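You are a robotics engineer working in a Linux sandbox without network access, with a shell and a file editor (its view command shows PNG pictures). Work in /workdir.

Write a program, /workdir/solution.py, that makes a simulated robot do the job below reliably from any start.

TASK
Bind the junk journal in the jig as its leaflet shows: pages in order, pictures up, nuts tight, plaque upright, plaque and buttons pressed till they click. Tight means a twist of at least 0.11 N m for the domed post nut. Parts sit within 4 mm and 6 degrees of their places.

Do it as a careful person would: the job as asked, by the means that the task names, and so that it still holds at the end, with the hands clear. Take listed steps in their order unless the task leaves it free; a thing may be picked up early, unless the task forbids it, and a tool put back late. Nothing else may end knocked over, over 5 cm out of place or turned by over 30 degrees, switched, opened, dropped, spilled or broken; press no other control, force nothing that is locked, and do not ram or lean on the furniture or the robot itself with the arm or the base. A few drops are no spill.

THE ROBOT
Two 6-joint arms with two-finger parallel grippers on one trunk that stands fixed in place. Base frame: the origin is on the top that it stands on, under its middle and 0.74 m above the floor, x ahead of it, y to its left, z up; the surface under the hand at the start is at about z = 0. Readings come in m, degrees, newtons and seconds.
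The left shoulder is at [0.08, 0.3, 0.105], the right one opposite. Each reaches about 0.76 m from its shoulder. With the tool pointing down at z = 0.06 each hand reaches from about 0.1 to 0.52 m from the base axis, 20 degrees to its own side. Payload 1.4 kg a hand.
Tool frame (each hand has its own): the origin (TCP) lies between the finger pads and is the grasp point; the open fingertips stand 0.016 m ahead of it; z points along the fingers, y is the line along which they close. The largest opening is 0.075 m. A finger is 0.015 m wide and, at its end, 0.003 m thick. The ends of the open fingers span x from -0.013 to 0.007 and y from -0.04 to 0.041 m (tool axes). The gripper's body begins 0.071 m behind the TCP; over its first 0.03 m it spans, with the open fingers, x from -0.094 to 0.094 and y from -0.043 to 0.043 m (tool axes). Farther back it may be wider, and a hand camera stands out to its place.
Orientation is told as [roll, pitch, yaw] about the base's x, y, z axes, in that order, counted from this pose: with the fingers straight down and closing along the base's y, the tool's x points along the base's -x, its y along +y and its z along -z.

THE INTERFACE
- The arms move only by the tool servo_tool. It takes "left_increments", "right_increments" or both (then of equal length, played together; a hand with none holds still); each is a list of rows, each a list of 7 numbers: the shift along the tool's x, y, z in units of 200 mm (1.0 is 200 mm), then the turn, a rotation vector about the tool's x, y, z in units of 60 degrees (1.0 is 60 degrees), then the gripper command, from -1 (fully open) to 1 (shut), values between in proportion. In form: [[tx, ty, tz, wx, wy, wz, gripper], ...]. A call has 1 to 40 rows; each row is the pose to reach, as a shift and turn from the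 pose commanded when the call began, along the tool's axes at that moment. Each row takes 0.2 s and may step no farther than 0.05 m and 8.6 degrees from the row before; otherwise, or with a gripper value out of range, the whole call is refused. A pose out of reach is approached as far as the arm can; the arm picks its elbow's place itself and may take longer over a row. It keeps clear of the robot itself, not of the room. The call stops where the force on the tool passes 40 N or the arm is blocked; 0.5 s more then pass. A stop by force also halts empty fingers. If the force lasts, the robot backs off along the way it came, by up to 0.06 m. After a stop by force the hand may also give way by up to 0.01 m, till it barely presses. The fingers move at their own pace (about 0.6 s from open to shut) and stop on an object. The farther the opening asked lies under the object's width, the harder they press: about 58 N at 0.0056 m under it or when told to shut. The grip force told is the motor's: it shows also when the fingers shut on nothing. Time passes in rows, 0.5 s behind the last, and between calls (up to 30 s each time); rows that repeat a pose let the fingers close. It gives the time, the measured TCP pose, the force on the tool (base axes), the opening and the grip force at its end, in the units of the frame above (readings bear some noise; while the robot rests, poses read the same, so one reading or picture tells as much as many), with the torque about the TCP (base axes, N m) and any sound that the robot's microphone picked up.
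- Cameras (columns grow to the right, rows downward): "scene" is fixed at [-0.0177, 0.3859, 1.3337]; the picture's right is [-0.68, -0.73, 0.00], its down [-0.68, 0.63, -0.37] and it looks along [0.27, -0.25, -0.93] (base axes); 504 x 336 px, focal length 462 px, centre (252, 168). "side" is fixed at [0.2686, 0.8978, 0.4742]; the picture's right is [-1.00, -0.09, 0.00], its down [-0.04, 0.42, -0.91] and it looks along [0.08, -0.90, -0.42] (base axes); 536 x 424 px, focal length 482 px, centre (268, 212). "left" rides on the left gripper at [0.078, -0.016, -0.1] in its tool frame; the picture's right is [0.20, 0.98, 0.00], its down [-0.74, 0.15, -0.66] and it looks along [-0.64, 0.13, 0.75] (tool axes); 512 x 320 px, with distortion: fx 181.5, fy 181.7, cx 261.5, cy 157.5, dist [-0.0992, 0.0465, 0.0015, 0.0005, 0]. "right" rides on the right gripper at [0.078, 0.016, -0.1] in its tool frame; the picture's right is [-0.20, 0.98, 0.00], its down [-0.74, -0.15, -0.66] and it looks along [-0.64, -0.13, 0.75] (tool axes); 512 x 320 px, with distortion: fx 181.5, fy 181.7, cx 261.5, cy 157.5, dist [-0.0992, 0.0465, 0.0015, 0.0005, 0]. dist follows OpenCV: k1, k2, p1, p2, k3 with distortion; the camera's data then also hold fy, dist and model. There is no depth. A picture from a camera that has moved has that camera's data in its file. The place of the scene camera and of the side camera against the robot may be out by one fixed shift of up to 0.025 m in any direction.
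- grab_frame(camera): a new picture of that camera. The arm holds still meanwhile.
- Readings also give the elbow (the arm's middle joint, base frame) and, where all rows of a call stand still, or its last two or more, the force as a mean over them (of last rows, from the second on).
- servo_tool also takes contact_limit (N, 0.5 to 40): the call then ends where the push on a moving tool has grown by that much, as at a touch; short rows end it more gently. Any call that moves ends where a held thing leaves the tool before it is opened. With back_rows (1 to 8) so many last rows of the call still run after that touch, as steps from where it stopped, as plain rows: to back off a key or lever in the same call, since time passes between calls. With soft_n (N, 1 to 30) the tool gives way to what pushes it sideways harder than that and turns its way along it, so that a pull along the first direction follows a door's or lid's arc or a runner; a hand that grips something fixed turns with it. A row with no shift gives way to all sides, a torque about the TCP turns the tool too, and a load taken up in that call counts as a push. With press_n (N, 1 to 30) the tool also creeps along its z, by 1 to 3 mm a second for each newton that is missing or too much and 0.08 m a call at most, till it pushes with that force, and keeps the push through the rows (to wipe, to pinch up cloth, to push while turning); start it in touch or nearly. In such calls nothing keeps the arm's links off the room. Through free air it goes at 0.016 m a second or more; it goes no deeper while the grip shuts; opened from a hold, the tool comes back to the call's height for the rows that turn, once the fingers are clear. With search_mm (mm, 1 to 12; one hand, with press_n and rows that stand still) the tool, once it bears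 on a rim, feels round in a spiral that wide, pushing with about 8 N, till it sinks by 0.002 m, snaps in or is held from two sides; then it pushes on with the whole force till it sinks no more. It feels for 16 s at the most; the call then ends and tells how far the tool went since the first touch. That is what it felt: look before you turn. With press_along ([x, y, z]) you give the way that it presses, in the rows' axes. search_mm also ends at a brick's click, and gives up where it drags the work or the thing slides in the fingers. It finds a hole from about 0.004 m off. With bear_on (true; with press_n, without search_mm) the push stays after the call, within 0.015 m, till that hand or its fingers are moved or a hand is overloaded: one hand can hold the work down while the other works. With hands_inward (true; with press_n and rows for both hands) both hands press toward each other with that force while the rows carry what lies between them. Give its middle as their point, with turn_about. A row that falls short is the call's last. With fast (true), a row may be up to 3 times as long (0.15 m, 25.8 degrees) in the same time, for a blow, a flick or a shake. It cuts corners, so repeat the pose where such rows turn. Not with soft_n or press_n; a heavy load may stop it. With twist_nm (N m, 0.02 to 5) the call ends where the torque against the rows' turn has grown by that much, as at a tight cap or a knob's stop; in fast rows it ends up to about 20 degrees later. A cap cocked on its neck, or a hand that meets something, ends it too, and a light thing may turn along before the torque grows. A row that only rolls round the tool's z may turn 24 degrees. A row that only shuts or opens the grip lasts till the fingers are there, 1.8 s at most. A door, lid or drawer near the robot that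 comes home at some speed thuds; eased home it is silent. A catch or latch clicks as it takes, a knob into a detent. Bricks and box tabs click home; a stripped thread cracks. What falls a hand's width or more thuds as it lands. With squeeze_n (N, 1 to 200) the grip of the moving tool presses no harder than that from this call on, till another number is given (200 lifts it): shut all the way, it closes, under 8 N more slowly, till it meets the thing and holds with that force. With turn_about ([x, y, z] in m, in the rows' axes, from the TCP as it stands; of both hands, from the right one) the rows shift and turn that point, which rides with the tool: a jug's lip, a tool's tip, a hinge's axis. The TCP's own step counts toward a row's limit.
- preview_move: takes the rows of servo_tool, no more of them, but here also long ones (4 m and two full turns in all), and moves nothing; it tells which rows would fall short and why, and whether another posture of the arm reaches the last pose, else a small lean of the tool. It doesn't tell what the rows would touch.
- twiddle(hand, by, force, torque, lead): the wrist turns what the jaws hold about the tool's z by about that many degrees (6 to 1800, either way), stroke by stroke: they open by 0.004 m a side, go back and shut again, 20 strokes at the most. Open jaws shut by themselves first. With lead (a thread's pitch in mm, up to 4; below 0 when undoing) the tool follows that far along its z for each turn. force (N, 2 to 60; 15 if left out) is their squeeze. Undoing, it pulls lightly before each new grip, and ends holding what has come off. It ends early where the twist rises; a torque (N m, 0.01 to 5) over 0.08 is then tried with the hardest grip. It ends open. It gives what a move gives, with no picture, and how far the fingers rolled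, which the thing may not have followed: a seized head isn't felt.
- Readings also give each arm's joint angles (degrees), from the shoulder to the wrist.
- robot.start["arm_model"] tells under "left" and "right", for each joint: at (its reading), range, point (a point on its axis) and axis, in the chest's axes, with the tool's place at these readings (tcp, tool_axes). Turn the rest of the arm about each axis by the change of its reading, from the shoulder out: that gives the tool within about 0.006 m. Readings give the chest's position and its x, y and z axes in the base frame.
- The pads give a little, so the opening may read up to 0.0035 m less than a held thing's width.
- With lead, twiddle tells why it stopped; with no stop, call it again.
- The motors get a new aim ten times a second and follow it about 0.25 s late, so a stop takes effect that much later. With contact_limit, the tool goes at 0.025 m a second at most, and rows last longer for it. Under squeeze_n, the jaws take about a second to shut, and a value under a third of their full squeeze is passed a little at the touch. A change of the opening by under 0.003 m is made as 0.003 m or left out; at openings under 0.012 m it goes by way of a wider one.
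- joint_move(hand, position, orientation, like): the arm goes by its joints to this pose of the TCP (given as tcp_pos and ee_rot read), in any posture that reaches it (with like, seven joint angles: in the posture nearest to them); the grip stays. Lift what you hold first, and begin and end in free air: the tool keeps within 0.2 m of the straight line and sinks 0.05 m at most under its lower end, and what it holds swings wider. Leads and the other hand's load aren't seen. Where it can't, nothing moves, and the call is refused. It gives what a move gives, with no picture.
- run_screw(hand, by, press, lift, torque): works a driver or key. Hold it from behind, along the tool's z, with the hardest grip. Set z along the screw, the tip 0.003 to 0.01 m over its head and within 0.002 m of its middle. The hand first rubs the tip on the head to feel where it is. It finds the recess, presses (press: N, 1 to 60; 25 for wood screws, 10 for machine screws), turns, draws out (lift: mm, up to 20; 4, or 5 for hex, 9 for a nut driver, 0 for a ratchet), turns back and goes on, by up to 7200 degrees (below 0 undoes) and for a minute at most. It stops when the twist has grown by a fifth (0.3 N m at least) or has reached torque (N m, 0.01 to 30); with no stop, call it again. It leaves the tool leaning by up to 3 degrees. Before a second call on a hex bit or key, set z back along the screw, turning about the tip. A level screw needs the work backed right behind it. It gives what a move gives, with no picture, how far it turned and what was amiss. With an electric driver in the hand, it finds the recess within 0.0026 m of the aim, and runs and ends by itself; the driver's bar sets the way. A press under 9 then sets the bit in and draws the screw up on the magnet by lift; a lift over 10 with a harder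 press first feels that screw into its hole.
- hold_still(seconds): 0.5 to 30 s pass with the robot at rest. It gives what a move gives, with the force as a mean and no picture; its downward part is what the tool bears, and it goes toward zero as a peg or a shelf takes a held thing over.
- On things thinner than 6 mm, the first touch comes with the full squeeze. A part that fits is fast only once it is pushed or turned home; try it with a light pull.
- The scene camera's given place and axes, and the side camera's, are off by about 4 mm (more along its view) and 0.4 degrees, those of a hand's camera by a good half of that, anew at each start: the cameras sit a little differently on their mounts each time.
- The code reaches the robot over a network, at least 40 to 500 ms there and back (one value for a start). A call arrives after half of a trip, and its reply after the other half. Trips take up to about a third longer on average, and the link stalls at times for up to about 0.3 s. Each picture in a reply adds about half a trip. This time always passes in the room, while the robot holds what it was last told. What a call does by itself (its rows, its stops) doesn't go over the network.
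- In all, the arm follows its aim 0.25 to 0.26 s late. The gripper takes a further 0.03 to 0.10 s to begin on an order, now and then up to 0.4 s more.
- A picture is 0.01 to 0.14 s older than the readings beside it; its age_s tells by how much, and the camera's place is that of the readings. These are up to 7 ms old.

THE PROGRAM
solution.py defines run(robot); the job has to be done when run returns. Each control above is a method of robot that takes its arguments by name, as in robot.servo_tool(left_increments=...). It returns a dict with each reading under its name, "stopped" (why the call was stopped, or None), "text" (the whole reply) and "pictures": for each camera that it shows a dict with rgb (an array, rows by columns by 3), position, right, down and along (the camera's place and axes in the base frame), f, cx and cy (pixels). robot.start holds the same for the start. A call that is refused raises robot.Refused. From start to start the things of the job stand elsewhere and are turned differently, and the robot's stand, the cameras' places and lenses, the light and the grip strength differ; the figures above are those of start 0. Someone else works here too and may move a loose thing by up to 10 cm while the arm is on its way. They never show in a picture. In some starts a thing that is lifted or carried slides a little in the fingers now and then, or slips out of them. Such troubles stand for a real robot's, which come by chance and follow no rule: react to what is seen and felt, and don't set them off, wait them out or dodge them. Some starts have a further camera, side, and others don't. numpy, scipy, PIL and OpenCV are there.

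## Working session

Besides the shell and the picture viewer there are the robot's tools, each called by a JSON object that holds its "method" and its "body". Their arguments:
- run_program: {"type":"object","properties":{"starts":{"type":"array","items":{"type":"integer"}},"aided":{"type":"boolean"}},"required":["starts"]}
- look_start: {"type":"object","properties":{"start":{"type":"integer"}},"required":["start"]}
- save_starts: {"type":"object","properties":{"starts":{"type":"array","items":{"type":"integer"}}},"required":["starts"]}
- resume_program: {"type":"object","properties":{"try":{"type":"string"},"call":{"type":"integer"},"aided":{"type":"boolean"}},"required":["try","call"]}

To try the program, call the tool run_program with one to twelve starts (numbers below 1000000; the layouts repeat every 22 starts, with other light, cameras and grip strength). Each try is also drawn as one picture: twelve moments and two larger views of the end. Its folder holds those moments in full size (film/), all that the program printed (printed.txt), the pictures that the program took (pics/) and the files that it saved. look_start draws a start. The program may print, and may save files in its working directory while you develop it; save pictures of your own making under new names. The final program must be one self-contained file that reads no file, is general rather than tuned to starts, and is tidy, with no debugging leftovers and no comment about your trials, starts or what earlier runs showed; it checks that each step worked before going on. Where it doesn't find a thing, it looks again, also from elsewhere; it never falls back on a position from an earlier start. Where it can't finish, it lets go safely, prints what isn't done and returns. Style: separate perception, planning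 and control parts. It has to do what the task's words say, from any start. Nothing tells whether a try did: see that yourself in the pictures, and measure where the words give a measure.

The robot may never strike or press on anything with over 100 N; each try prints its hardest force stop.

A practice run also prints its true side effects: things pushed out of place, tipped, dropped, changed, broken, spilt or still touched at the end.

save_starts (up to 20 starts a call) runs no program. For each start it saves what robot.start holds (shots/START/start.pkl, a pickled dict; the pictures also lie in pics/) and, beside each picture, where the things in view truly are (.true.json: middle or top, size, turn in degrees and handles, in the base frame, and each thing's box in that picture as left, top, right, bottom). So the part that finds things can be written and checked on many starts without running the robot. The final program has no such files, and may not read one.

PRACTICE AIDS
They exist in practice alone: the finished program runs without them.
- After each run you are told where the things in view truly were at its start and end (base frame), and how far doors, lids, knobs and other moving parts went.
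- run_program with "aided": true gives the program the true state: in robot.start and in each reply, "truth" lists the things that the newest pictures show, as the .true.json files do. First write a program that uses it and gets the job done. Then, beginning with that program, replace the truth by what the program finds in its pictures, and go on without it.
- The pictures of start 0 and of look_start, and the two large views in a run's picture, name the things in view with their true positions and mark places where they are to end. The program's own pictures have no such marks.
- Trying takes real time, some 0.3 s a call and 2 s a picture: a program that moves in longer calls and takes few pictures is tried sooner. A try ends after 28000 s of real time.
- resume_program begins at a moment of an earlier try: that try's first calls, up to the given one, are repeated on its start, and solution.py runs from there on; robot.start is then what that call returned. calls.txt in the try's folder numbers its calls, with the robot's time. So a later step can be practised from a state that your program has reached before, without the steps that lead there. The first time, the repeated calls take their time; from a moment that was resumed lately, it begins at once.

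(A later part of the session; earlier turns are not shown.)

```bash
cd /workdir; cat src/e_plans.py src/e_plans_small.py
```

```text
# =============================================================================
# Planning: obstacles, places to look from, and holds on the sheets
# =============================================================================

SHEET_OPENING = 0.014
STAND_OFF = 0.04
SLOT_LIFT = 0.028
HAND_GAP = 0.022


def obstacles(bench, jig_top=POST_TOP + 0.006, open_rack=False, without_slot=None, floor=0.022):
    """Boxes round all that stands on the table; `floor` covers the small things that lie about."""
    x, y = bench.jig[:2, 3]
    slope = turn(Y, -55)
    boxes = [Box(pose((0, 0, floor - 1)), (5, 5, 1)),
             Box(pose((0, y - 1.565, 0)), (5, 1, 5)),
             Box(pose((0, 0, 0.5)), (0.05, 0.05, 0.5)),
             Box(pose((x + 0.19, y + 0.51, 0) + slope @ (0.17, 0, -0.05), slope), (0.17, 0.7, 0.05)),
             Box(pose((x + 0.05, y + 0.44, 0)), (0.14, 0.085, 0.05)),
             Box(pose((x, y + 0.78, 0)), (0.11, 0.19, 0.1)),
             Box(bench.jig, (*JIG_SIZE[:2] / 2, jig_top))]
    rise = turn(Y, -np.degrees(np.arctan(SLOT_RISE / SLOT_PITCH)))
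    if bench.rack is None:
        return boxes + [Box(pose((x + 0.03, y - 0.25, 0)), (0.24, 0.16, 0.19))]
    boxes.append(Box(bench.rack @ pose((0, 0, RACK_SIZE[2]), rise) @ pose(-0.05 * Z), (0.147, 0.058, 0.05)))
    if open_rack:
        boxes += [Box(bench.sheet_in(slot), sheet_size(SLOTS[slot]) / 2) for slot in bench.leans if slot != without_slot]
    elif bench.leans:
        first, last = (slot_pose(slot)[:3, 3] for slot in (min(bench.leans), max(bench.leans)))
        boxes.append(Box(bench.rack @ pose((first + last) / 2, rise), (norm(last - first) / 2 + 0.022, 0.051, 0.072)))
    return boxes


def sheet_balls(name, T):
    """Balls that cover a sheet with the pose T."""
    x, y = sheet_size(name)[:2] / 2 - 0.007
    return placed(T, np.array([(a, b, 0, 0.01) for a in np.linspace(-x, x, 7) for b in np.linspace(-y, y, 5)]))


def effort(a, b):
    """How far apart postures are, in units of about a quarter turn."""
    return np.linalg.norm((a - b) * [1, 1, 1, 0.7, 0.7, 0.5], axis=-1) / 90


def blocked(eyes, points, balls):
    """For each eye (n, 3) and point (n, k, 3): whether a ball stands between them."""
    rays, centres = points - eyes[:, None], balls[:, :3] - eyes[:, None]
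    length = np.linalg.norm(rays, axis=-1, keepdims=True)
    along = rays @ centres.transpose(0, 2, 1) / length
    inside = balls[:, 3] ** 2 - (centres ** 2).sum(-1)[:, None] + along ** 2
    return ((inside > 0) & (along > 0.03) & (along < length)).any(-1)


class Sight(NamedTuple):
    """What a camera should see, and from where: within `cone` degrees of the line `towards` from the first point."""
    points: np.ndarray
    towards: np.ndarray
    cone: float
    distances: tuple


def viewpoints(space, sight, seed, margin=0.025, count=8000):
    """Postures from which the hand's camera has about that sight, and the merit of each."""
    rng, model, points, towards = np.random.default_rng(seed), space.model, sight.points, unit(sight.towards)
    slant = rng.uniform(0, 1, count) ** 0.7 * rng.choice([1, 1, 2], count)
    tips = np.radians(np.minimum(sight.cone * slant, 100))[:, None]
    away = np.cos(tips) * towards + np.sin(tips) * unit(np.cross(towards, rng.normal(size=(count, 3))))
    distance = rng.uniform(*sight.distances, count)
    eyes = points[0] + away * distance[:, None]
    along = unit(points.mean(0) - eyes)
    across = unit(np.cross(along, rng.normal(size=(count, 3))))
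    axes = np.stack([across, np.cross(along, across), along], -1)
    cameras = pose(eyes, axes @ turns(0, -rng.uniform(-5, 30, count)) @ turns(1, rng.uniform(-40, 40, count)))
    q = model.joints(cameras @ inverse(model.mount))
    merit = np.minimum(joint_room(q), 12) / 40 - 0.5 * slant ** 2 - 0.8 * np.log(distance / sight.distances[0])
    q, cameras, merit = (part[joint_room(q) > 3] for part in (q, cameras, merit))
    local = (points - cameras[:, None, :3, 3]) @ cameras[:, :3, :3]
    seen = (np.abs(local[..., :2]) < local[..., 2:] * [1.35, 0.85]).all(-1)
    seen &= ~blocked(np.zeros((len(q), 3)), local, placed(inverse(model.mount), space.carried))
    best = np.argsort(-merit - 4 * seen.mean(1) - seen[:, 0])[:500]
    q, eyes, seen, merit = q[best], cameras[best, :3, 3], seen[best], merit[best]
    if space.other_balls is not None:
        seen &= ~blocked(eyes, np.broadcast_to(points, seen.shape + (3,)), space.other_balls)
    free = space.clearance(q) > margin
    return q[free], (merit + 4 * seen.mean(1) + seen[:, 0])[free]


def best_viewpoint(space, near, sights, shun=(), seed=0):
    """A good posture for one of the sights, near the posture `near` and unlike those in `shun`."""
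    q, merit = (np.concatenate(part) for part in zip(*(viewpoints(space, sight, seed) for sight in sights)))
    if not len(q):
        raise Trouble(f"the {space.model.hand} hand finds no place to look from")
    merit = merit - 0.25 * effort(q, near)
    if len(shun):
        merit += 2 * np.minimum(effort(q[:, None], np.array(shun)).min(1), 0.6)
    return q[np.argmax(merit)]


def jig_points(bench):
    corners = np.array(list(itertools.product((-0.5, 0, 0.5), (-0.5, 0.5), (1,)))) * JIG_SIZE
    return apply(bench.jig, np.vstack([LINING * Z, corners, POSTS + POST_TOP * Z]))


def edge_hold(point, angle, side):
    """Tool pose in a sheet's frame for a pinch at `point`; the fingers come from the direction `angle`."""
    c, s = np.cos(np.radians(angle)), np.sin(np.radians(angle))
    z, x = np.array([-c, -s, 0]), side * np.array([-s, c, 0])
    return pose((*point, 0), np.stack([x, np.cross(z, x), z], 1))


def clamped(T):
    """A measured pinch, put back into the sheet's plane, where the fingers keep it."""
    return edge_hold(T[:2, 3], np.degrees(np.arctan2(-T[1, 2], -T[0, 2])), -np.sign(T[2, 1]))


def edge_holds(name):
    """Pinches all round a sheet."""
    x, y = sheet_size(name)[:2] / 2 - 0.004
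    places = [((a, side * y), side * 90) for side in (-1, 1) for a in (-0.048, -0.025, 0, 0.025, 0.04, 0.052)]
    places += [((side * x, b), 90 - side * 90) for side in (-1, 1) for b in (-0.032, 0, 0.032)]
    return np.array([edge_hold(point, outward + slant, side)
                     for point, outward in places for slant in range(-40, 41, 10) for side in (-1, 1)])


def backed(T, distance=STAND_OFF):
    return T @ pose(-distance * Z)


def ease(space, poses, enough=0.02):
    """How well the arm takes each row of poses (n, k, 4, 4): 1 is with room to spare, below 0 is not at all."""
    q = space.model.joints(poses)
    room = np.minimum(joint_room(q), (np.nan_to_num(q[..., 2]) - 25) / 2)
    result = np.minimum((room.min(1) - 2) / 12, 1)
    result[np.abs(np.diff(np.nan_to_num(q), axis=1)).max((1, 2), initial=0) > 60] = -1
    able = result > 0
    if able.any():
        gap = space.clearance(q[able].reshape(-1, 6)).reshape(able.sum(), -1).min(1) / enough
        result[able] = np.minimum(result[able], gap) + 0.1 * np.minimum(gap, 2)
    return result


def slim(balls):
    """A hand's balls with the fingers counted as thinner, for work in which they must come near things."""
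    balls = balls.copy()
    balls[:2 * len(FINGER_BALLS), 3] -= 0.007
    return balls


class Hold(NamedTuple):
    """A hand and its tool's pose in the frame of the thing that it holds."""
    hand: str
    T: np.ndarray


def post_boxes(bench):
    return [Box(bench.jig @ pose(hole), (0.002, 0.002, POST_TOP)) for hole in POSTS]


def pick_options(model, bench, slot):
    """Ways to take a sheet from the rack: merit, hold, and where the sheet leaves to, from upright in its slot."""
    name, sheet, holds = SLOTS[slot], bench.sheet_in(slot), edge_holds(SLOTS[slot])
    boxes = obstacles(bench, jig_top=stack_top(bench.laid), open_rack=True, without_slot=slot) + post_boxes(bench)
    hand, upright = slim(hand_balls(model.hand, SHEET_OPENING)), bench.rack @ upright_in(slot)
    space, lift = Space(model, hand, boxes), pose(SLOT_LIFT * X)
    merits = ease(space, np.stack([backed(sheet @ holds), sheet @ holds], 1))
    space.carried = slim(hand_balls(model.hand, 0))
    merits = np.minimum(merits, ease(space, np.stack([upright @ holds, upright @ lift @ holds], 1), 0.008))
    exits = pose([(0.16, 0, 0), (0.12, 0.115, 0), (0.07, 0.115, 0), (0.12, -0.115, 0), (0.07, -0.115, 0)])
    halfway = pose((exits[:, :3, 3] + lift[:3, 3]) / 2)
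    options = []
    for k in np.argsort(-merits)[:min(30, (merits > 0).sum())]:
        space.carried = np.vstack([slim(hand_balls(model.hand, 0)), sheet_balls(name, inverse(holds[k])) - [0, 0, 0, 0.009]])
        out = ease(space, upright @ np.stack([halfway, exits], 1) @ holds[k], 0.008)
        if out.max() > 0:
            merit = min(merits[k], out.max() + 0.2) - norm(holds[k, :3, 3])
            options.append((merit, Hold(model.hand, holds[k]), exits[np.argmax(out)]))
    return options


def over_posts(bench, name, height, tilt):
    """Pose of a sheet with its holes on the posts' lines and its underside there at that height, in the mean."""
    R = turn(Y, tilt[1]) @ turn(X, tilt[0])
    return bench.jig @ pose(POSTS.mean(0) + height * Z, R) @ pose(sheet_size(name)[2] / 2 * Z - sheet_holes(name).mean(0))


def stagger(tilt):
    """How far each hole of a tilted sheet lies above or below their mean."""
    return abs(np.sin(np.radians(tilt[1]))) * POSTS[1, 0]


def release_height(bench, tilt):
    return max(POST_TOP - 0.007, stack_top(bench.laid) + 0.012) - stagger(tilt)


def lay_options(model, bench, name):
    """Ways to bring a sheet onto the posts: merit, hold, and the sheet's tilt about x and y."""
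    x, y = sheet_size(name)[:2] / 2 - 0.004
    ways = [((along - 0.004 * side + 0.008 * np.sin(np.radians(angle - 90)), y), angle, side)
            for along in (0, 0.012) for angle in range(50, 146, 5) for side in (-1, 1)]
    ways += [((0.059, y), angle, 1) for angle in range(90, 126, 5)]
    holds = np.array([edge_hold(*way) for way in ways])
    space = Space(model, slim(hand_balls(model.hand, SHEET_OPENING)), obstacles(bench, jig_top=stack_top(bench.laid)) + post_boxes(bench))
    options = []
    for pitch in (0.0, 2.5, 5.0):
        spare = release_height(bench, (0, pitch)) - x * np.sin(np.radians(pitch)) - stack_top(bench.laid) - 0.001
        tilt = (min(10.0, np.degrees(spare / (y + 0.042))), pitch)
        low, high = (over_posts(bench, name, z, tilt) @ holds for z in (release_height(bench, tilt), POST_TOP + 0.03))
        merits = ease(space, np.stack([high, low, backed(low, 0.03)], 1), 0.008)
        merits -= pitch / 25 + 7 * np.abs(holds[:, 0, 3]) + 0.1 * np.abs(holds[:, 0, 2])
        options += [(merit, Hold(model.hand, T), tilt) for merit, T in zip(merits, holds) if merit > -0.3 and spare >= 0]
    return options


def waiting_posture(space, bench, high):
    """A posture like `high`, swung aside so far that the jig is open to view."""
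    radius = norm(space.model.tool(high)[:2, 3] - arm_base(space.model.hand)[:2])
    q = high + np.outer([1, -1], np.eye(6)[0]) * np.degrees(0.16 / radius)
    outward = -MIRROR[space.model.hand] * (space.model.tool(q)[:, 1, 3] - bench.jig[1, 3])
    return q[np.argmax(np.minimum(space.clearance(q), 0.03) + 0.05 * outward)]


def plan_push(model, bench, tool):
    """Poses over and on the stack for pushing it down between the posts, with the tool turned about as it is."""
    spot = apply(bench.jig, POSTS.mean(0))
    attitudes = np.array([turn(X, steep) @ turn(Z, swing) @ tool[:3, :3]
                          for steep in (10, 20, 30, 45, 60) for swing in (-20, -10, 0, 10, 20)])
    poses = np.stack([pose(spot + height * Z, attitudes) @ pose(-FINGER_REACH * Z)
                      for height in (POST_TOP + 0.016, stack_top(bench.laid) + 0.002)], 1)
    space = Space(model, hand_balls(model.hand, 0), obstacles(bench, jig_top=0.0) + post_boxes(bench))
    merits = ease(space, poses, 0.015) - 0.3 * np.nan_to_num(effort(model.joints(poses[:, 0]), model.joints(tool)))
    return poses[np.argmax(merits)]


def hand_room(hold, others):
    """Gap between a hand on a sheet and the other hand at each of the other holds, also as they come and go."""
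    mine = np.vstack([placed(T, hand_balls(hold.hand, 0.02)) for T in (hold.T, backed(hold.T))])
    theirs = hand_balls(other(hold.hand), 0.02)
    return np.minimum(ball_gap(placed(others, theirs), mine), ball_gap(placed(backed(others), theirs), mine))


def passes_needed(hold, wanted):
    if hold.hand == wanted.hand:
        return 2
    return 1 if hand_room(hold, wanted.T) > HAND_GAP else 3


def plan_sheet(models, bench, slot):
    """The pick and the lay that together suit a sheet best."""
    picks = sorted((o for hand in HANDS for o in pick_options(models[hand], bench, slot)), key=lambda o: -o[0])
    lays = sorted((o for hand in HANDS for o in lay_options(models[hand], bench, SLOTS[slot])), key=lambda o: -o[0])
    if not picks or not lays:
        raise Trouble(f"the {SLOTS[slot]} sheet is out of reach")
    best, most = None, -np.inf
    for pick, lay in itertools.product(picks, lays[:40]):
        if min(pick[0], 0.9) + lay[0] - 0.15 > most:
            merit = min(pick[0], 0.9) + lay[0] - 0.15 * passes_needed(pick[1], lay[1])
            if merit > most:
                best, most = (pick[1:], lay[1:]), merit
    return best


def next_holds(name, hold, wanted):
    """Holds for the free hand that bring the sheet one pass nearer to the wanted hold."""
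    passes = passes_needed(hold, wanted)
    if passes == 1:
        return wanted.T[None]
    holds = edge_holds(name)
    room = hand_room(hold, holds)
    if passes == 2:
        room = np.minimum(room, hand_room(wanted, holds))
    return holds[room >= min(room.max(), 0.045)]


def plan_pass(models, bench, name, hold, holds, near, seed=0):
    """A pose of the sheet at which the free hand can take it with one of `holds`, and that hold."""
    rng, count, boxes = np.random.default_rng(seed), 30000, obstacles(bench)
    giver, taker = hold.hand, other(hold.hand)
    middle = np.array([0.3, 0.5 * bench.jig[1, 3] - 0.03, 0.25])
    attitudes = Rotation.random(count, random_state=seed).as_matrix()
    sheets = pose(middle + rng.normal(size=(count, 3)) * [0.04, 0.05, 0.04], attitudes)
    sheets = sheets[joint_room(models[giver].joints(sheets @ hold.T)) > 8]
    chosen = holds[rng.integers(len(holds), size=len(sheets))]
    q = {hand: models[hand].joints(np.stack([backed(sheets @ T), sheets @ T], 1))
         for hand, T in ((giver, hold.T), (taker, chosen))}
    room = np.minimum(*(joint_room(q[hand]).min(1) for hand in HANDS))
    merit = np.minimum(room, 22) / 22 - 3 * np.linalg.norm(chosen[:, :3, 3], axis=1) \
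        - 0.25 * sum(effort(q[hand][:, 1], near[hand]) for hand in HANDS)
    hands = {hand: hand_balls(hand, 0.02) for hand in HANDS}
    for k in np.argsort(-np.where(room > 6, merit, -99))[:min(200, (room > 6).sum())]:
        giving = np.vstack(arm_balls(models[giver], q[giver][k, 1], hands[giver]))
        if (min(box.gap(sheet_balls(name, sheets[k])) for box in boxes) > 0.03
                and Space(models[giver], hands[giver], boxes).clearance(q[giver][k]).min() > 0.025
                and Space(models[taker], hands[taker], boxes).clearance(q[taker][k]).min() > 0.025
                and Space(models[taker], hands[taker], [], giving).clearance(q[taker][k]).min() > HAND_GAP - 0.003):
            return sheets[k], Hold(taker, chosen[k])
    raise Trouble(f"no place to pass the {name} sheet from hand to hand")
# =============================================================================
# Planning: the small parts
# =============================================================================


def table_points(bench):
    """A grid over the table round the jig, wherever a part could lie."""
    grid = np.array(list(itertools.product(*(np.arange(low + 0.01, high - 0.01, 0.015) for low, high in SEARCH_AREA), [0.008])))
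    points = apply(bench.jig, grid)
    free = points[:, 0] > 0.07
    for T, size in ((bench.jig, JIG_SIZE), (bench.rack, RACK_SIZE)):
        free &= (np.abs(apply(inverse(T), points)[:, :2]) > size[:2] / 2 + 0.008).any(1)
    for hand in HANDS:
        free &= np.linalg.norm(points[:, :2] - arm_base(hand)[:2], axis=1) > 0.06
    return points[free]


def next_patch(bench, points):
    """The patch of these points that is most worth a look, its middle first."""
    distance = np.linalg.norm(points[:, None] - points, axis=-1)
    worth = np.exp(-0.5 * (np.linalg.norm(points - bench.jig[:3, 3] - 0.06 * Y, axis=1) / 0.2) ** 2)
    best = np.argmax(np.exp(-0.5 * (distance / 0.07) ** 2) @ worth)
    near = np.argsort(distance[best])[:(distance[best] < 0.13).sum()]
    return points[near[::len(near) // 40 + 1]]


def nearest_hands(point):
    return sorted(HANDS, key=lambda hand: norm(point[:2] - arm_base(hand)[:2]))
```

```bash
cd /workdir; cat src/f_control.py src/g_task.py
```

```text
# =============================================================================
# Control
# =============================================================================

FRICTION_LEAD = np.array([0.2, 0.33, 0.45, 0.4, 0.42, 0.4])
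PARKED = np.array([0.0, -20.0, 100.0, 65.0, 90.0, 0.0])
RESTS = np.array([[swing, *bend, 90.0, 0.0] for swing in range(-60, 61, 15)
                  for bend in (PARKED[1:4], (-45, 115, 75), (-35, 85, 80), (-60, 130, 50))])
MOST_ROWS = 40


class Lag:
    """Running estimate of how far (degrees) each joint stays behind its command, by sag and by friction."""

    def __init__(self):
        self.x, self.doubt = np.r_[np.zeros(6), FRICTION_LEAD], np.diag(np.repeat([0.15, 0.1], 6) ** 2)

    def at(self, heading):
        return self.x[:6] + self.x[6:] * heading

    def learn(self, error, heading, J, travelled):
        """One step of a Kalman filter; J is the arm's Jacobian, through which the scatter of its aim comes."""
        self.doubt += np.diag(np.repeat([0.08, 0.03], 6) ** 2) * min(travelled + 0.03, 1)
        scatter = np.linalg.solve(J, np.diag(np.repeat([0.0005, 0.002], 3)))
        H = np.c_[np.eye(6), np.diag(heading)]
        spread = H @ self.doubt @ H.T + scatter @ scatter.T + np.diag((0.08 + 0.4 * (1 - np.abs(heading))) ** 2)
        gain = self.doubt @ H.T @ np.linalg.inv(spread)
        self.x += gain @ np.clip(error, -2, 2)
        self.doubt -= gain @ H @ self.doubt


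class Arm:
    """One arm. Its commands lead the wanted readings by what friction and sag hold back."""

    def __init__(self, rig, hand):
        self.rig, self.hand, self.width, self.load = rig, hand, MAX_OPENING, NO_BALLS
        self.read(rig.robot.start)
        self.model = ArmModel(hand, inverse(forward(hand, self.q)) @ told_pose(rig.robot.start["pictures"][hand]))
        self.lag, self.empty_force = Lag(), 0.0
        self.lose_command()

    def read(self, reply):
        self.reply, self.q, self.opening = reply, joints_read(self.hand, reply), reply[self.hand + "_opening"]

    @property
    def tool(self):
        return self.model.tool(self.q)

    @property
    def carried(self):
        return np.vstack([hand_balls(self.hand, self.opening), self.load])

    def balls(self, with_load=True):
        return np.vstack(arm_balls(self.model, self.q, self.carried if with_load else hand_balls(self.hand, self.opening)))

    @property
    def holding(self):
        """Shut on even a thin card, the fingers press harder than when they are shut on nothing."""
        force = self.reply[self.hand + "_gripper_force"]
        return force > (4 if self.opening > 0.002 else self.empty_force + 7)

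    def feel_empty(self):
        self.grip(0.0)
        self.grip(0.0)
        self.empty_force = self.reply[self.hand + "_gripper_force"]

    def lose_command(self):
        """After a stop the commanded pose is known only roughly."""
        self.goal, self.heading, self.command, self.in_step = self.q, np.zeros(6), forward(self.hand, self.q), False

    def get_in_step(self):
        """Makes the pose as it reads the commanded one; for free air only."""
        if not self.in_step:
            self.lose_command()
            self.rig.call("joint_move", hand=self.hand, position=list(self.reply[self.hand + "_tcp_pos"]),
                          orientation=list(self.reply[self.hand + "_ee_rot"]))
            self.in_step = True

    def aim(self, q):
        self.heading = np.clip(self.heading + (q - self.goal) / 0.15, -1, 1)
        self.goal = q
        return forward(self.hand, q + self.lag.at(self.heading))

    def send(self, aims, **options):
        """Plays commanded poses and returns why the call stopped, if it did."""
        steps = [difference(self.command, T) for T in aims]
        rows = [[*(d[:3] / 0.2).tolist(), *(np.degrees(d[3:]) / 60).tolist(), 1 - 2 * self.width / MAX_OPENING] for d in steps]
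        self.command = aims[-1]
        reply = self.rig.call("servo_tool", **{self.hand + "_increments": rows}, **options)
        stopped = reply["stopped"] or ("out of reach" if "out of reach" in reply["text"] else None)
        if stopped:
            self.lose_command()
        return stopped

    def follow(self, postures, free=True):
        """Goes through the postures, one a row, and learns from the error that is left in free air."""
        before, aims = self.q, [self.command]
        for q in postures:
            origin = aims[-1]
            d = difference(origin, self.aim(q))
            count = int(max(norm(d[:3]) / 0.048, np.degrees(norm(d[3:])) / 8.3)) + 1
            aims += [origin @ nudge(d * n / count) for n in range(1, count + 1)]
        for n in range(1, len(aims), MOST_ROWS):
            stopped = self.send(aims[n:n + MOST_ROWS])
            if stopped:
                raise Trouble(f"the {self.hand} arm was stopped: {stopped}")
        note("move", self.hand[0], len(postures), "q", self.q.round(0), "err", (self.goal - self.q).round(2), "hd", self.heading.round(1), "mm", (1e3 * (self.model.tool(self.goal) - self.tool)[:3, 3]).round(1), self.lag.x.round(2))  #DBG
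        if free and self.in_step and norm(self.shortfall) < 0.012:
            self.lag.learn(self.goal - self.q, self.heading, jacobian(self.hand, self.q), effort(before, self.q))

    @property
    def shortfall(self):
        """The way from where the tool is to where it was sent."""
        return (self.model.tool(self.goal) - self.tool)[:3, 3]

    def glide(self, *poses, step=0.008, free=True):
        """Moves the tool along straight lines through the poses."""
        postures = self.goal[None]
        for T in poses:
            postures = np.vstack([postures, straight_way(self.model, postures[-1], T, step)])
            if joint_room(postures[1:]).min() < min(0, joint_room(self.goal) - 0.5):
                raise Trouble(f"the {self.hand} arm can't go straight there")
        self.follow(postures[1:], free)

    def withdraw(self, distance):
        """Draws the hand back along its fingers as far as the joints allow."""
        postures = straight_way(self.model, self.goal, backed(self.tool, distance), 0.007)
        able = np.minimum.accumulate(joint_room(postures)) > 0
        if able.any():
            self.follow(postures[able])

    def grip(self, width, **options):
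        self.width = float(width)
        self.send([self.command] * 2, **options)

    def look(self):
        picture = self.rig.picture(self.hand)
        self.q = joints_for(self.hand, told_pose(picture) @ inverse(self.model.told_mount))
        return View(picture, self.tool @ self.model.mount, self.rig.balls())


class Rig:
    """The robot with both of its arms."""

    def __init__(self, robot):
        self.robot = robot
        self.arms = {hand: Arm(self, hand) for hand in HANDS}
        self.models = {hand: arm.model for hand, arm in self.arms.items()}

    def call(self, name, **arguments):
        try:
            reply = getattr(self.robot, name)(**arguments)
        except self.robot.Refused as refusal:
            for arm in self.arms.values():
                arm.lose_command()
            raise Trouble(f"{name} was refused: {refusal}") from refusal
        for arm in self.arms.values():
            arm.read(reply)
        return reply

    def picture(self, camera):
        return self.robot.grab_frame(camera=camera)["pictures"][camera]

    def balls(self):
        return np.vstack([arm.balls(with_load=False) for arm in self.arms.values()])

    def scene(self, picture=None):
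        picture = picture or self.picture("scene")
        return View(picture, told_pose(picture), self.balls())

    def space(self, arm, boxes):
        return Space(arm.model, arm.carried, boxes, self.arms[other(arm.hand)].balls())

    def travel(self, arm, q, boxes, make_way=True):
        """Takes an arm to a posture round all obstacles; if allowed, the other arm goes out of the way."""
        if not joint_room(q) > 0:
            raise Trouble(f"the place is out of the {arm.hand} arm's reach")
        arm.get_in_step()
        if make_way:
            self.make_way(arm, q[None], boxes)
        try:
            way = self.space(arm, boxes).route(arm.goal, q)
        except Trouble:
            if not make_way:
                raise
            self.make_way(arm, np.linspace(arm.goal, q, 6), boxes, 0.12)
            way = self.space(arm, boxes).route(arm.goal, q)
        arm.follow(self.space(arm, boxes).paced(way))

    def make_way(self, arm, postures, boxes, gap=0.055):
        """Puts the other arm to rest elsewhere if it is nearer than `gap` to this arm in one of the postures."""
        idle = self.arms[other(arm.hand)]
        swept = np.concatenate(arm_balls(arm.model, postures, arm.carried), -2).reshape(-1, 4)
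        if ball_gap(idle.balls(), swept) < gap:
            room = np.minimum(Space(idle.model, idle.carried, [], swept).gaps(RESTS)[:, -1], gap + 0.05)
            clearance = np.minimum(self.space(idle, boxes).clearance(RESTS), 0.04)
            self.travel(idle, RESTS[np.argmax(room + 5 * clearance - 0.02 * effort(RESTS, PARKED))], boxes, False)
# =============================================================================
# The job: getting to know the bench
# =============================================================================

GOOD_MATCH = 0.3


class Workplace:
    """The robot at the bench: finds the jig and the rack, and learns from the jig how the arms truly stand."""

    def __init__(self, robot):
        self.rig = Rig(robot)
        self.arms, self.bench = self.rig.arms, None

    def travel(self, arm, q, make_way=True, **boxes):
        self.rig.travel(arm, q, obstacles(self.bench, **boxes), make_way)

    def make_way(self, arm, poses):
        self.rig.make_way(arm, arm.model.joints(np.array(poses)), obstacles(self.bench))

    def look_from(self, arm, sights, near=None, shun=(), seed=0):
        space = self.rig.space(arm, obstacles(self.bench))
        self.travel(arm, best_viewpoint(space, arm.q if near is None else near, sights, shun, seed), make_way=False)
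        return arm.look()

    def survey(self):
        view = self.rig.scene(self.rig.robot.start["pictures"]["scene"])
        jig = find_on_table(view, jig_shape(), ((0.15, 0.45), (-0.36, 0.24)), [0], 3)
        self.bench = Bench(flat_pose((*jig.T[:2, 3], 0), 0))
        x, y = jig.T[:2, 3]
        rack = find_on_table(view, rack_shape(self.bench.leans), ((x - 0.1, x + 0.19), (y - 0.3, y - 0.16)), range(-30, 31, 6), 6)
        self.bench.rack = level(rack.T)
        note("scene jig", jig.T[:3, 3], jig.match, "rack", rack.T[:3, 3], yaw_of(rack.T), rack.match)  #DBG
        for arm in self.arms.values():
            self.travel(arm, PARKED, make_way=False)
            arm.feel_empty()
        for arm in self.arms.values():
            self.calibrate(arm)
            self.travel(arm, PARKED)
        self.find_rack()

    def find_rack(self):
        """Looks down on the rack, and searches round its last place if it isn't there."""
        bench, visited = self.bench, []
        points = apply(bench.rack, [0.1 * Z, *itertools.product((-0.13, 0.13), (-0.05, 0.05), (0.04, 0.16))])
        for n in range(4):
            arm = self.arms["left" if n == 2 else "right"]
            sights = [Sight(points, side * bench.rack[:3, 1] + 1.5 * Z, 25, (0.22 + 0.02 * n, 0.33)) for side in (-1, 1)]
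            view = self.look_from(arm, sights, shun=visited, seed=n)
            visited.append(arm.q)
            fit = locate_rack(view, bench, 0.008)
            if fit.match < GOOD_MATCH + 0.1:
                area = [(middle - 0.11, middle + 0.11) for middle in bench.rack[:2, 3]]
                found = find_on_table(view, rack_shape(bench.leans), area, yaw_of(bench.rack) + np.arange(-30, 31, 5), 10)
                fit = max(fit, found or fit, key=lambda fit: fit.support.sum())
            show(fit, "findrack")  #DBG
            if fit.match > GOOD_MATCH:
                bench.rack = level(fit.T)
                return
        raise Trouble("the rack was not found")

    def calibrate(self, arm):
        visited = []
        for n, bearing in enumerate((0, 180, 240, 300, 0, 60, 120)):
            towards = Z + min(n, 0.7) * turn(Z, bearing) @ X
            sight = Sight(jig_points(self.bench), towards, 35, (0.24, 0.3) if n < 2 else (0.16, 0.25))
            view = self.look_from(arm, [sight], shun=visited, seed=n)
            visited.append(arm.q)
            known = len(arm.model.sightings)
            fit = locate_jig(view, self.bench, *((0.015, 3) if known == 0 else (0.006, 2) if known < 4 else (0.003, 1)))
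            show(fit, "cal", arm.hand)  #DBG
            if fit.match > GOOD_MATCH:
                if not any(model.sightings for model in self.rig.models.values()):
                    shift = (fit.T - self.bench.jig)[:3, 3] * [1, 1, 0]
                    self.bench.jig, self.bench.rack = shifted(self.bench.jig, shift), shifted(self.bench.rack, shift)
                self.learn(arm, view, fit)

    def learn(self, arm, view, fit):
        """Corrects the view and the arm's model by a fit of the jig."""
        view.T = self.bench.jig @ inverse(fit.T) @ view.T
        arm.model.learn(arm.q, view.T, self.bench.jig)
        note("learnt", arm.hand, "left over", np.round(apart(view.T, arm.tool @ arm.model.mount), 4), "zero", arm.model.zero.round(1), "seat", (arm.model.mount - arm.model.told_mount)[:3, 3].round(4))  #DBG
```

```bash
cd /workdir; cat src/h_sheets.py src/z_run.py dev.py solution.py dry.py
```

```text
# =============================================================================
# The job: pages and cover
# =============================================================================


class Watch:
    """A hand that stands still over the jig, its camera's pose fixed by the jig itself."""

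    def __init__(self, place, arm):
        view = arm.look()
        fit = locate_jig(view, place.bench)
        show(fit, "jig")  #DBG
        if fit.match > GOOD_MATCH - 0.08:
            place.learn(arm, view, fit)
        self.arm, self.drift = arm, view.T @ inverse(arm.tool @ arm.model.mount)

    def look(self):
        view = self.arm.look()
        view.T = self.drift @ view.T
        return view


class Sheet:
    """Brings one sheet from the rack onto the posts."""

    def __init__(self, place, name):
        self.place, self.bench, self.arms, self.name = place, place.bench, place.arms, name
        self.slot = min(slot for slot in self.bench.leans if SLOTS[slot] == name)
        self.hold = None

    @property
    def holder(self):
        return self.arms[self.hold.hand]

    def taken(self, hold):
        self.hold = hold
        self.holder.load = sheet_balls(self.name, inverse(hold.T))

    def let_go(self, width):
        self.holder.grip(width)
        self.holder.load, self.hold = NO_BALLS, None

    def bind(self):
        (hold, way_out), (wanted, tilt) = plan_sheet(self.place.rig.models, self.bench, self.slot)
        self.pick(hold, way_out)
        while hold.hand != wanted.hand or not np.allclose(hold.T, wanted.T):
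            hold = self.pass_on(next_holds(self.name, hold, wanted))
        self.lay(tilt)

    def pick(self, hold, way_out):
        arm, bench = self.arms[hold.hand], self.bench
        ready = backed(bench.sheet_in(self.slot) @ hold.T)
        arm.grip(SHEET_OPENING)
        self.place.make_way(arm, [ready, *(bench.rack @ upright_in(self.slot) @ T @ hold.T for T in (pose(), way_out))])
        self.place.travel(arm, arm.model.joints(ready), open_rack=True)
        view = arm.look()
        rack = locate_rack(view, bench)
        show(rack, "rack")  #DBG
        fit = locate_in_rack(view, bench, rack.T, self.slot)
        show(fit, "slot", self.slot)  #DBG
        if min(rack.match, fit.match + 0.05) < GOOD_MATCH:
            raise Trouble(f"the {self.name} sheet isn't where it was")
        bench.rack, sheet = level(rack.T), fit.T
        arm.glide(backed(sheet @ hold.T, 0.03))
        arm.glide(sheet @ hold.T, step=0.005)
        arm.grip(0)
        if not arm.holding:
            raise Trouble(f"the fingers missed the {self.name} sheet")
        self.taken(Hold(arm.hand, clamped(inverse(sheet) @ arm.tool)))
        upright = rack.T @ upright_in(self.slot)
        self.draw_out(upright)
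        del bench.leans[self.slot]
        arm.glide(upright @ way_out @ self.hold.T, step=0.012)
        show_view(arm.look(), "out")  #DBG

    def draw_out(self, upright):
        """Lifts the sheet from its slot, rocking it where it rubs, and never pulling hard enough to lift the rack."""
        arm = self.holder
        arm.glide(upright @ pose(0.002 * X) @ self.hold.T, step=0.004, free=False)
        rocks = 0
        while rocks < 8:
            risen = (inverse(upright) @ arm.tool @ inverse(self.hold.T))[0, 3]
            note("risen", risen, "rocks", rocks)  #DBG
            if risen > SLOT_LIFT - 0.004:
                return
            lifted = upright @ pose((risen + 0.012) * X)
            twists = [1.5 + rocks / 3, -1.5 - rocks / 3, 0] if rocks else [0]
            arm.glide(*(lifted @ pose(R=turn(X, twist)) @ self.hold.T for twist in twists), step=0.003, free=False)
            rocks = rocks + 1 if norm(arm.shortfall) > 0.006 else 0
        raise Trouble(f"the {self.name} sheet sticks in its slot")

    def locate(self, view, slip, doubt):
        """Finds the held sheet in a picture, also if it has slid in the fingers."""
        guess, pinch = self.holder.tool @ inverse(clamped(self.hold.T)), self.hold.T[:3, 3]
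        fit = locate_held(view, self.name, guess, pinch, slip, doubt)
        if fit.match < GOOD_MATCH + 0.1:
            fit = max(fit, locate_held(view, self.name, guess, pinch, 0.01, doubt), key=lambda fit: fit.match)
        show(fit, "held_" + self.name)  #DBG
        if fit.match < GOOD_MATCH - 0.05:
            raise Trouble(f"the {self.name} sheet isn't seen in the {self.hold.hand} hand")
        return fit.T

    def pass_on(self, holds):
        giver, taker = self.holder, self.arms[other(self.hold.hand)]
        near = {hand: arm.q for hand, arm in self.arms.items()}
        sheet, hold = plan_pass(self.place.rig.models, self.bench, self.name, self.hold, holds, near)
        self.place.travel(giver, giver.model.joints(sheet @ self.hold.T))
        taker.grip(0.02)
        sheet = giver.tool @ inverse(self.hold.T)
        ready = taker.model.joints(backed(sheet @ hold.T))
        eye = unit((taker.model.tool(ready) @ taker.model.mount - sheet)[:3, 3])
        points = apply(sheet, [0 * Z, *sheet_corners(self.name)])
        sights = [Sight(points, eye + 1.5 * side * sheet[:3, 2], 25, (0.15, 0.22)) for side in (-1, 1)]
        sheet = self.locate(self.place.look_from(taker, sights, ready), 0.004, 0.002)
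        self.taken(Hold(giver.hand, clamped(inverse(sheet) @ giver.tool)))
        self.place.travel(taker, taker.model.joints(backed(sheet @ hold.T)), make_way=False)
        taker.glide(sheet @ hold.T, step=0.006)
        taker.grip(0)
        if not taker.holding:
            raise Trouble(f"the {taker.hand} hand missed the {self.name} sheet")
        self.let_go(0.02)
        self.taken(Hold(taker.hand, clamped(inverse(sheet) @ taker.tool)))
        giver.withdraw(0.045)
        return hold

    def over(self, height, tilt, aside=(0, 0)):
        """The tool's pose that has the holes on the posts' lines at that height."""
        return shifted(over_posts(self.bench, self.name, height, tilt), (*aside, 0)) @ self.hold.T

    def lay(self, tilt):
        layer = self.holder
        push = plan_push(layer.model, self.bench, self.over(POST_TOP + 0.005, tilt))
        watch = self.take_up_watch(tilt, push)
        self.thread(watch, tilt)
        self.let_go(0.01 + sheet_size(self.name)[2])
        layer.withdraw(0.032)
        layer.glide(shifted(layer.tool, 0.025 * Z))
        self.push_down(layer, watch, push)

    def take_up_watch(self, tilt, push):
        """Puts the free hand's camera over the posts, and then the sheet under it."""
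        place, bench, layer, watcher = self.place, self.bench, self.holder, self.arms[other(self.hold.hand)]
        high, hover = POST_TOP + 0.03, POST_TOP + 0.005
        postures = layer.model.joints(np.array([self.over(high, tilt), self.over(hover, tilt), push[0]]))
        if not joint_room(postures).min() > 0:
            raise Trouble(f"the {self.name} sheet can't be brought over the posts in this hold")
        place.travel(layer, waiting_posture(Space(layer.model, layer.carried, obstacles(bench)), bench, postures[0]))
        there = np.vstack([layer.balls()]
                          + [np.vstack(arm_balls(layer.model, q, hand_balls(layer.hand, 0.02))) for q in postures])
        points = apply(over_posts(bench, self.name, hover, tilt), [0.013 * Y, *POSTS, *POSTS, *sheet_corners(self.name)])
        sight = Sight(np.vstack([points, jig_points(bench)]), Z + 0.15 * Y, 12, (0.14, 0.22))
        space = Space(watcher.model, hand_balls(watcher.hand, 0), obstacles(bench, jig_top=high + 0.005), there)
        watcher.grip(0.0)
        place.travel(watcher, best_viewpoint(space, watcher.q, [sight]))
        watch = Watch(place, watcher)
        place.travel(layer, postures[0], make_way=False, jig_top=stack_top(bench.laid))
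        return watch

    def holes(self, watch, slip=0.0015):
        """Where the held sheet's holes are, from the posts' feet."""
        sheet = self.locate(watch.look(), slip, 0.0012)
        self.taken(Hold(self.hold.hand, inverse(sheet) @ self.holder.tool))
        holes = apply(inverse(self.bench.jig) @ sheet, sheet_holes(self.name) - sheet_size(self.name)[2] / 2 * Z) - POSTS
        note("holes", (holes.ravel() * 1e3).round(1))  #DBG
        return holes

    def thread(self, watch, tilt):
        """Lowers the sheet onto the posts, and stirs it round on their tips till both are through."""
        layer, hover, low = self.holder, POST_TOP + 0.004 + stagger(tilt), release_height(self.bench, tilt)
        self.holes(watch, 0.004)
        for _ in range(4):
            for _ in range(5):
                layer.glide(self.over(hover + 0.008, tilt), step=0.005)
                layer.glide(self.over(hover, tilt), step=0.002)
                if np.linalg.norm(self.holes(watch)[:, :2], axis=1).max() < 0.0011:
                    break
            for radius in (0, 0.0012, 0.002, 0.003):
                circle = [radius * turn(Z, angle)[:2, 1] for angle in range(0, 405, 45) if radius]
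                layer.glide(*(self.over(low, tilt, aside) for aside in (*circle, (0, 0))), step=0.0015, free=False)
                holes = self.holes(watch)
                if holes[:, 2].max() < POST_TOP - 0.0025 and np.linalg.norm(holes[:, :2], axis=1).max() < 0.002:
                    return
        raise Trouble(f"the {self.name} sheet doesn't go onto the posts")

    def push_down(self, arm, watch, push):
        arm.grip(0.0)
        self.place.travel(arm, arm.model.joints(push[0]), make_way=False, jig_top=POST_TOP)
        arm.glide(push[1], step=0.005, free=False)
        note("push short", (arm.shortfall * 1e3).round(1))  #DBG
        short = -arm.shortfall[2]
        arm.glide(push[0])
        flat = over_posts(self.bench, self.name, stack_top(self.bench.laid), (0, 0))
        fit = Fit([watch.look()], sheet_shape(self.name), flat, freedoms((0.001, 0.001, 0.001), (0.5, 0.5, 0.7))).search(500)
        show(fit, "laid", self.name, (apply(inverse(self.bench.jig) @ fit.T, sheet_holes(self.name)) - POSTS).ravel() * 1000)  #DBG
        if short > 0.012:
            raise Trouble("not down")
        self.bench.laid.append(self.name)
def run(robot):
    place = Workplace(robot)
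    place.survey()
    for name in LEAFLET_ORDER:
        Sheet(place, name).bind()
"""development helpers (not part of the final program)"""
import os,re,pickle,json,time,glob
import numpy as np
np.set_printoptions(precision=4,suppress=True,linewidth=170)
def load(ns,*parts):
    for f in sorted(glob.glob('/workdir/src/*.py')):
        if not parts or os.path.basename(f)[0] in parts: exec(compile(open(f).read(),f,'exec'),ns)
def start_no(): return int(re.search(r'start(\d+)',os.getcwd()).group(1))
JIG={0:(.315,.135),1:(.245,.05),2:(.355,.15),3:(.335,.15),4:(.285,.095),5:(.33,.165),6:(.335,-.275),7:(.30,-.275),8:(.31,.16),9:(.345,.145),10:(.275,.10),11:(.29,.17),12:(.27,.085),13:(.325,.03),14:(.325,-.17),15:(.28,-.255),16:(.34,.05),17:(.315,.145),18:(.29,.135),19:(.33,.04),20:(.275,.085),21:(.29,.15)}
def truth(s): return json.load(open(f'/workdir/shots/{28 if s%22==6 else s%22}/pics/000_scene.true.json'))['things']
def draw(fit,scale=3,crop=True,pad=15,vi=0):
    import cv2
    v=fit.views[vi];im=cv2.resize(np.clip(v.rgb,0,255).astype(np.uint8)[...,::-1],None,fx=scale,fy=scale,interpolation=cv2.INTER_CUBIC).copy()
    k=0;UV=None
    for e in fit.edges:
        s=fit.support[k:k+len(e)] if len(fit.offsets) else np.zeros(len(e));k+=len(e)
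        if e.view is not v: continue
        T=fit.T;UV=v.project(e.local@T[:3,:3].T+T[:3,3])
        for (u,w),q in zip(UV,s): cv2.circle(im,(int((u+.5)*scale),int((w+.5)*scale)),1,(0,255,0) if q>.3 else (0,0,255),-1)
    if crop and UV is not None:
        a=np.maximum(UV.min(0)-pad,0)*scale;b=(UV.max(0)+pad)*scale;im=im[int(a[1]):int(b[1]),int(a[0]):int(b[0])]
    return im
def sheet(ims,out,cols=4,size=(400,300),labels=None):
    import cv2
    rows=-(-len(ims)//cols);M=np.zeros((rows*size[1],cols*size[0],3),np.uint8)
    for k,im in enumerate(ims):
        if im is None or not im.size: continue
        s=min(size[0]/im.shape[1],size[1]/im.shape[0]);im=cv2.resize(im,(max(1,int(im.shape[1]*s)),max(1,int(im.shape[0]*s))),interpolation=cv2.INTER_AREA if s<1 else cv2.INTER_CUBIC)
        y,x=k//cols*size[1],k%cols*size[0];M[y:y+im.shape[0],x:x+im.shape[1]]=im
        if labels:
            for c,t in(((0,0,0),3),((0,255,255),1)): cv2.putText(M,str(labels[k]),(x+2,y+13),0,.45,c,t)
    cv2.imwrite(out,M)
class Rec:
    """records all calls and replies"""
    def __init__(s,robot): s.r=robot;s.start=robot.start;s.Refused=robot.Refused;s.log=[('start',{},robot.start)]
    def __getattr__(s,n):
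        def f(**k):
            r=getattr(s.r,n)(**k);s.log.append((n,k,r));return r
        return f
    def save(s): pickle.dump(s.log,open('rec.pkl','wb'))

class Dbg:
    """debug hooks: log file, drawn fits, call counting"""
    def __init__(s,ns,robot=None):
        s.ns=ns;s.n=0;s.t0=time.process_time();s.f=open('log.txt','a');s.robot=robot;os.makedirs('f',exist_ok=True)
        ns.update(note=s.note,show=s.show,show_view=s.show_view)
    def note(s,*a):
        r=s.robot
        print(f'[{getattr(r,"calls",0)} {getattr(r,"t",0):.0f}s c{time.process_time()-s.t0:.0f}]',*[f'{x:.3f}' if isinstance(x,float) else (np.round(x,4) if isinstance(x,np.ndarray) else x) for x in a],file=s.f,flush=True)
    def show(s,fit,tag,*a):
        import cv2
        s.n+=1;d=s.ns['difference'](fit.guess,fit.T)
        s.note(f'#{s.n} {tag} match {fit.match:.2f}/{len(fit.offsets)} d',(d[:3]*1e3).round(1),np.degrees(d[3:]).round(1),*[x.round(1) if isinstance(x,np.ndarray) else x for x in a])
        cv2.imwrite(f'f/{s.n:03d}_{tag}.jpg',draw(fit,2,False),[1,88])
        if s.ns['DEV'].get('keep',1):
            g=dict(fit.__dict__);g['views']=[s.slim(v) for v in fit.views];g['edges']=[];g['shape']=s.dump(fit.shape);g['around']=[(T,s.dump(x)) for T,x in fit.around]
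            pickle.dump(g,open(f'f/{s.n:03d}.pkl','wb'))
    def dump(s,shape): return [(type(x).__name__,x.__dict__) for x in shape]
    def slim(s,v):
        d=dict(v.__dict__);d['rgb']=v.rgb.astype(np.uint8);d.pop('tones');d['robot_depth']=v.robot_depth.astype(np.float16);return d
    def show_view(s,v,tag,*a):
        import cv2
        s.n+=1;s.note(f'#{s.n} {tag}',*a);cv2.imwrite(f'f/{s.n:03d}_{tag}.jpg',v.rgb[...,::-1].astype(np.uint8),[1,92])
        if s.ns['DEV'].get('keep',1): pickle.dump(dict(views=[s.slim(v)]),open(f'f/{s.n:03d}.pkl','wb'))
def unview(ns,d):
    import cv2
    v=ns['View'].__new__(ns['View']);v.__dict__.update(d);v.rgb=v.rgb.astype(np.float32);v.tones=ns['tones'](cv2.GaussianBlur(v.rgb,(0,0),.6));v.robot_depth=v.robot_depth.astype(float);return v
def unfit(ns,path):
    g=pickle.load(open(path,'rb'));vs=[unview(ns,d) for d in g['views']]
    if 'shape' not in g: return vs[0]
    def sh(L):
        o=[]
        for n,d in L: x=ns[n].__new__(ns[n]);x.__dict__.update(d);o.append(x)
        return o
    f=ns['Fit'](vs,sh(g['shape']),g['guess'],g['loose'],[(T,sh(x)) for T,x in g['around']],g['behind']);f.x=g['x'];return f
class Count:
    """counts calls and logs the replies' remarks"""
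    def __init__(s,robot): s.r=robot;s.start=robot.start;s.Refused=robot.Refused;s.calls=0;s.t=0;s.f=open('replies.txt','a');s.last=robot.start
    def __getattr__(s,n):
        def f(**k):
            r=getattr(s.r,n)(**k);s.calls+=1;s.t=r.get('time_s',s.t);s.last=r
            if n!='grab_frame':
                h=k.get('hand') or ('left' if 'left_increments' in k else 'right')
                odd=[l for l in r['text'].splitlines() if not re.match(r'(left|right|chest|time)[_ ][a-z_ \']+:',l)]
                print(s.calls,n,h,{a:(len(b) if a.endswith('ments') else b) for a,b in k.items()},'t',s.t,'stop',r['stopped'],'p',r[h+'_tcp_pos'],'F',r[h+'_wrist_force'],'M',r[h+'_wrist_torque'],'o',r[h+'_opening'],r[h+'_gripper_force'],odd,file=s.f,flush=True)
            return r
        return f
def harness(ns,robot,main):
    import traceback
    robot=Count(robot);d=Dbg(ns,robot)
    try: main(robot)
    except Exception:
        t=traceback.format_exc();d.note(t);print(t.splitlines()[-1])
    print('calls',robot.calls,'t',robot.t,'cpu',round(time.process_time()-d.t0))

# ---- checkpoints: the program's state at a call, for resume_program
import io
class _P(pickle.Pickler):
    def __init__(s,f,ns,robot): super().__init__(f);s.ns=ns;s.robot=robot
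    def persistent_id(s,o):
        if o is s.robot: return ('robot',)
        if isinstance(o,type) and s.ns.get(o.__name__) is o and not o.__module__.startswith(('scipy','numpy')): return ('class',o.__name__)
class _U(pickle.Unpickler):
    def __init__(s,f,ns,robot): super().__init__(f);s.ns=ns;s.robot=robot
    def persistent_load(s,p): return s.robot if p[0]=='robot' else s.ns[p[1]]
def save(ns,robot,state,tag):
    os.makedirs('ck',exist_ok=True)
    last=robot.last
    with open(f'ck/{tag}_{robot.calls}.pkl','wb') as f: _P(f,ns,robot).dump(state)
    ns['note']('checkpoint',tag,robot.calls)
def restore(ns,robot,run,tag):
    path=sorted(glob.glob(f'/workdir/runs/{run}/ck/{tag}_*.pkl'))[-1]
    if robot is not None and hasattr(robot,'calls'): robot.calls=int(re.search(r'_(\d+).pkl',path)[1])
    return _U(open(path,'rb'),ns,robot).load()
import os;os.environ['OPENBLAS_NUM_THREADS']='1'
import sys;sys.path.insert(0,'/workdir')
import dev,pickle
DEV={}
dev.load(globals());cv2.setNumThreads(1)
def main(robot):
    place=Workplace(robot);place.survey();b=place.bench
    dev.save(globals(),robot,place,'cal')
    for a in place.arms.values(): a.grip(0.0)
    unseen=table_points(b);hints=[];n0=len(unseen)
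    def look(sight,seed):
        for hand in nearest_hands(sight.points[0]):
            arm=place.arms[hand];idle=place.arms[other(hand)]
            try:
                space=Space(arm.model,arm.carried,obstacles(b))
                q=best_viewpoint(space,arm.q,[sight],seed=seed)
                place.travel(arm,q);return arm.look()
            except Trouble as e: note('trouble',e)
    for n in range(9):
        if len(unseen)<n0*.015: break
        patch=next_patch(b,unseen);v=look(Sight(patch,Z,20,(.25,.32)),n)
        seen=np.zeros(len(unseen),bool)
        if v is not None:
            seen=np.all([open_table(v,b,unseen+d) for d in (.007*X,-.007*X,.007*Y,-.007*Y)],0)
            hints+=spot_parts(v,b);show_view(v,'survey',len(unseen),seen.sum(),patch[0])
        unseen=unseen[~seen&(np.linalg.norm(unseen-patch[0],axis=1)>.02)]
    out=[]
    for kind,th,most in(('button',.28,2),('plaque',.7,2),('brass',.09,4)):
        k=0
        for _,s,T in sorted((h for h in hints if h[0]==kind and h[1]>th),key=lambda h:-h[1]):
            if k<most and all(apart(T,o[2])[0]>.022 for o in out if o[0]!='plaque' or kind=='plaque'): out.append((kind,s,T));k+=1
    pickle.dump(hints,open('hints.pkl','wb'))
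    for a in place.arms.values(): a.grip(0.06)
    for kind,s,T in out:
        p=T[:3,3];pts=p+np.array([[0,0,0],[.03,0,0],[-.03,0,0],[0,.03,0],[0,-.03,0]])
        away=unit((p-b.jig[:3,3])*[1,1,0])
        for n,t in enumerate((Z+.2*away,Z+.8*turn(Z,70)@away)):
            v=look(Sight(pts,t,20,(.15,.21)),n)
            if v is not None: show_view(v,kind,v.project(p),v.eye-p,s)
def run(robot): dev.harness(globals(),robot,main)
"""fake robot: ideal arms, blank pictures, every fit returns its guess. usage: dry.py START"""
import sys,os,pickle,numpy as np
n=int(sys.argv[1]);d=f'/tmp/dry_start{n}';os.system(f'rm -rf {d}');os.makedirs(d);os.chdir(d)
ns={};exec(open('/workdir/solution.py').read(),ns);globals().update({k:v for k,v in ns.items() if k[0]!='_'})
class Fake:
    class Refused(Exception):pass
    def __init__(s):
        s.start=pickle.load(open(f'/workdir/shots/{n}/start.pkl','rb'));s.T={h:forward(h,joints_read(h,s.start)) for h in HANDS};s.o={h:.075 for h in HANDS};s.t=0
        s.M={h:inverse(s.T[h])@told_pose(s.start['pictures'][h]) for h in HANDS}
    def reply(s):
        r={'stopped':None,'text':'','time_s':round(s.t,1)}
        for h in HANDS:
            T=s.T[h];q=joints_for(h,T)
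            r.update({h+'_tcp_pos':T[:3,3].round(4),h+'_ee_rot':Rotation.from_matrix(T[:3,:3]@TOOL_DOWN).as_euler('xyz',degrees=True),h+'_joint angles':np.insert(q,2,0),h+'_opening':s.o[h],h+'_wrist_force':[0,0,0],h+'_mean force':[0,0,0],h+'_wrist_torque':[0,0,0],h+'_gripper_force':(0 if s.o[h]>1e-6 else 58 if s.t>40 else 40)})
        return r
    def servo_tool(s,**k):
        for h in HANDS:
            R=k.get(h+'_increments')
            if R:
                assert len(R)<=40;T0=s.T[h]
                for r in R:
                    T=T0@nudge(np.r_[np.array(r[:3])*.2,np.radians(np.array(r[3:6])*60)]);a=apart(s.T[h],T);assert a[0]<.05 and a[1]<8.6,a;s.T[h]=T;assert joint_room(joints_for(h,T))>-1,joints_for(h,T)
                s.o[h]=.075*(1-R[-1][6])/2;s.t+=.2*len(R)+.5
        return s.reply()
    def joint_move(s,**k): return s.reply()
    def hold_still(s,**k): return s.reply()
    def twiddle(s,**k): return s.reply()
    def grab_frame(s,camera):
        p=dict(s.start['pictures'][camera])
        if camera in HANDS:
            C=s.T[camera]@s.M[camera];p.update(position=C[:3,3],right=C[:3,0],down=C[:3,1],along=C[:3,2])
        return {'pictures':{camera:p},'time_s':s.t}
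F=ns['Fit'];S=F.search
def search(s,*a,**k):
    if s.views[0].f[0]>300: return S(s,*a,**k)
    s.find_edges(3);m=sum(len(e) for e in s.edges);s.likeness=np.ones(m);s.offsets=np.zeros(m);return s
F.search=search
ns['run'](Fake())
```

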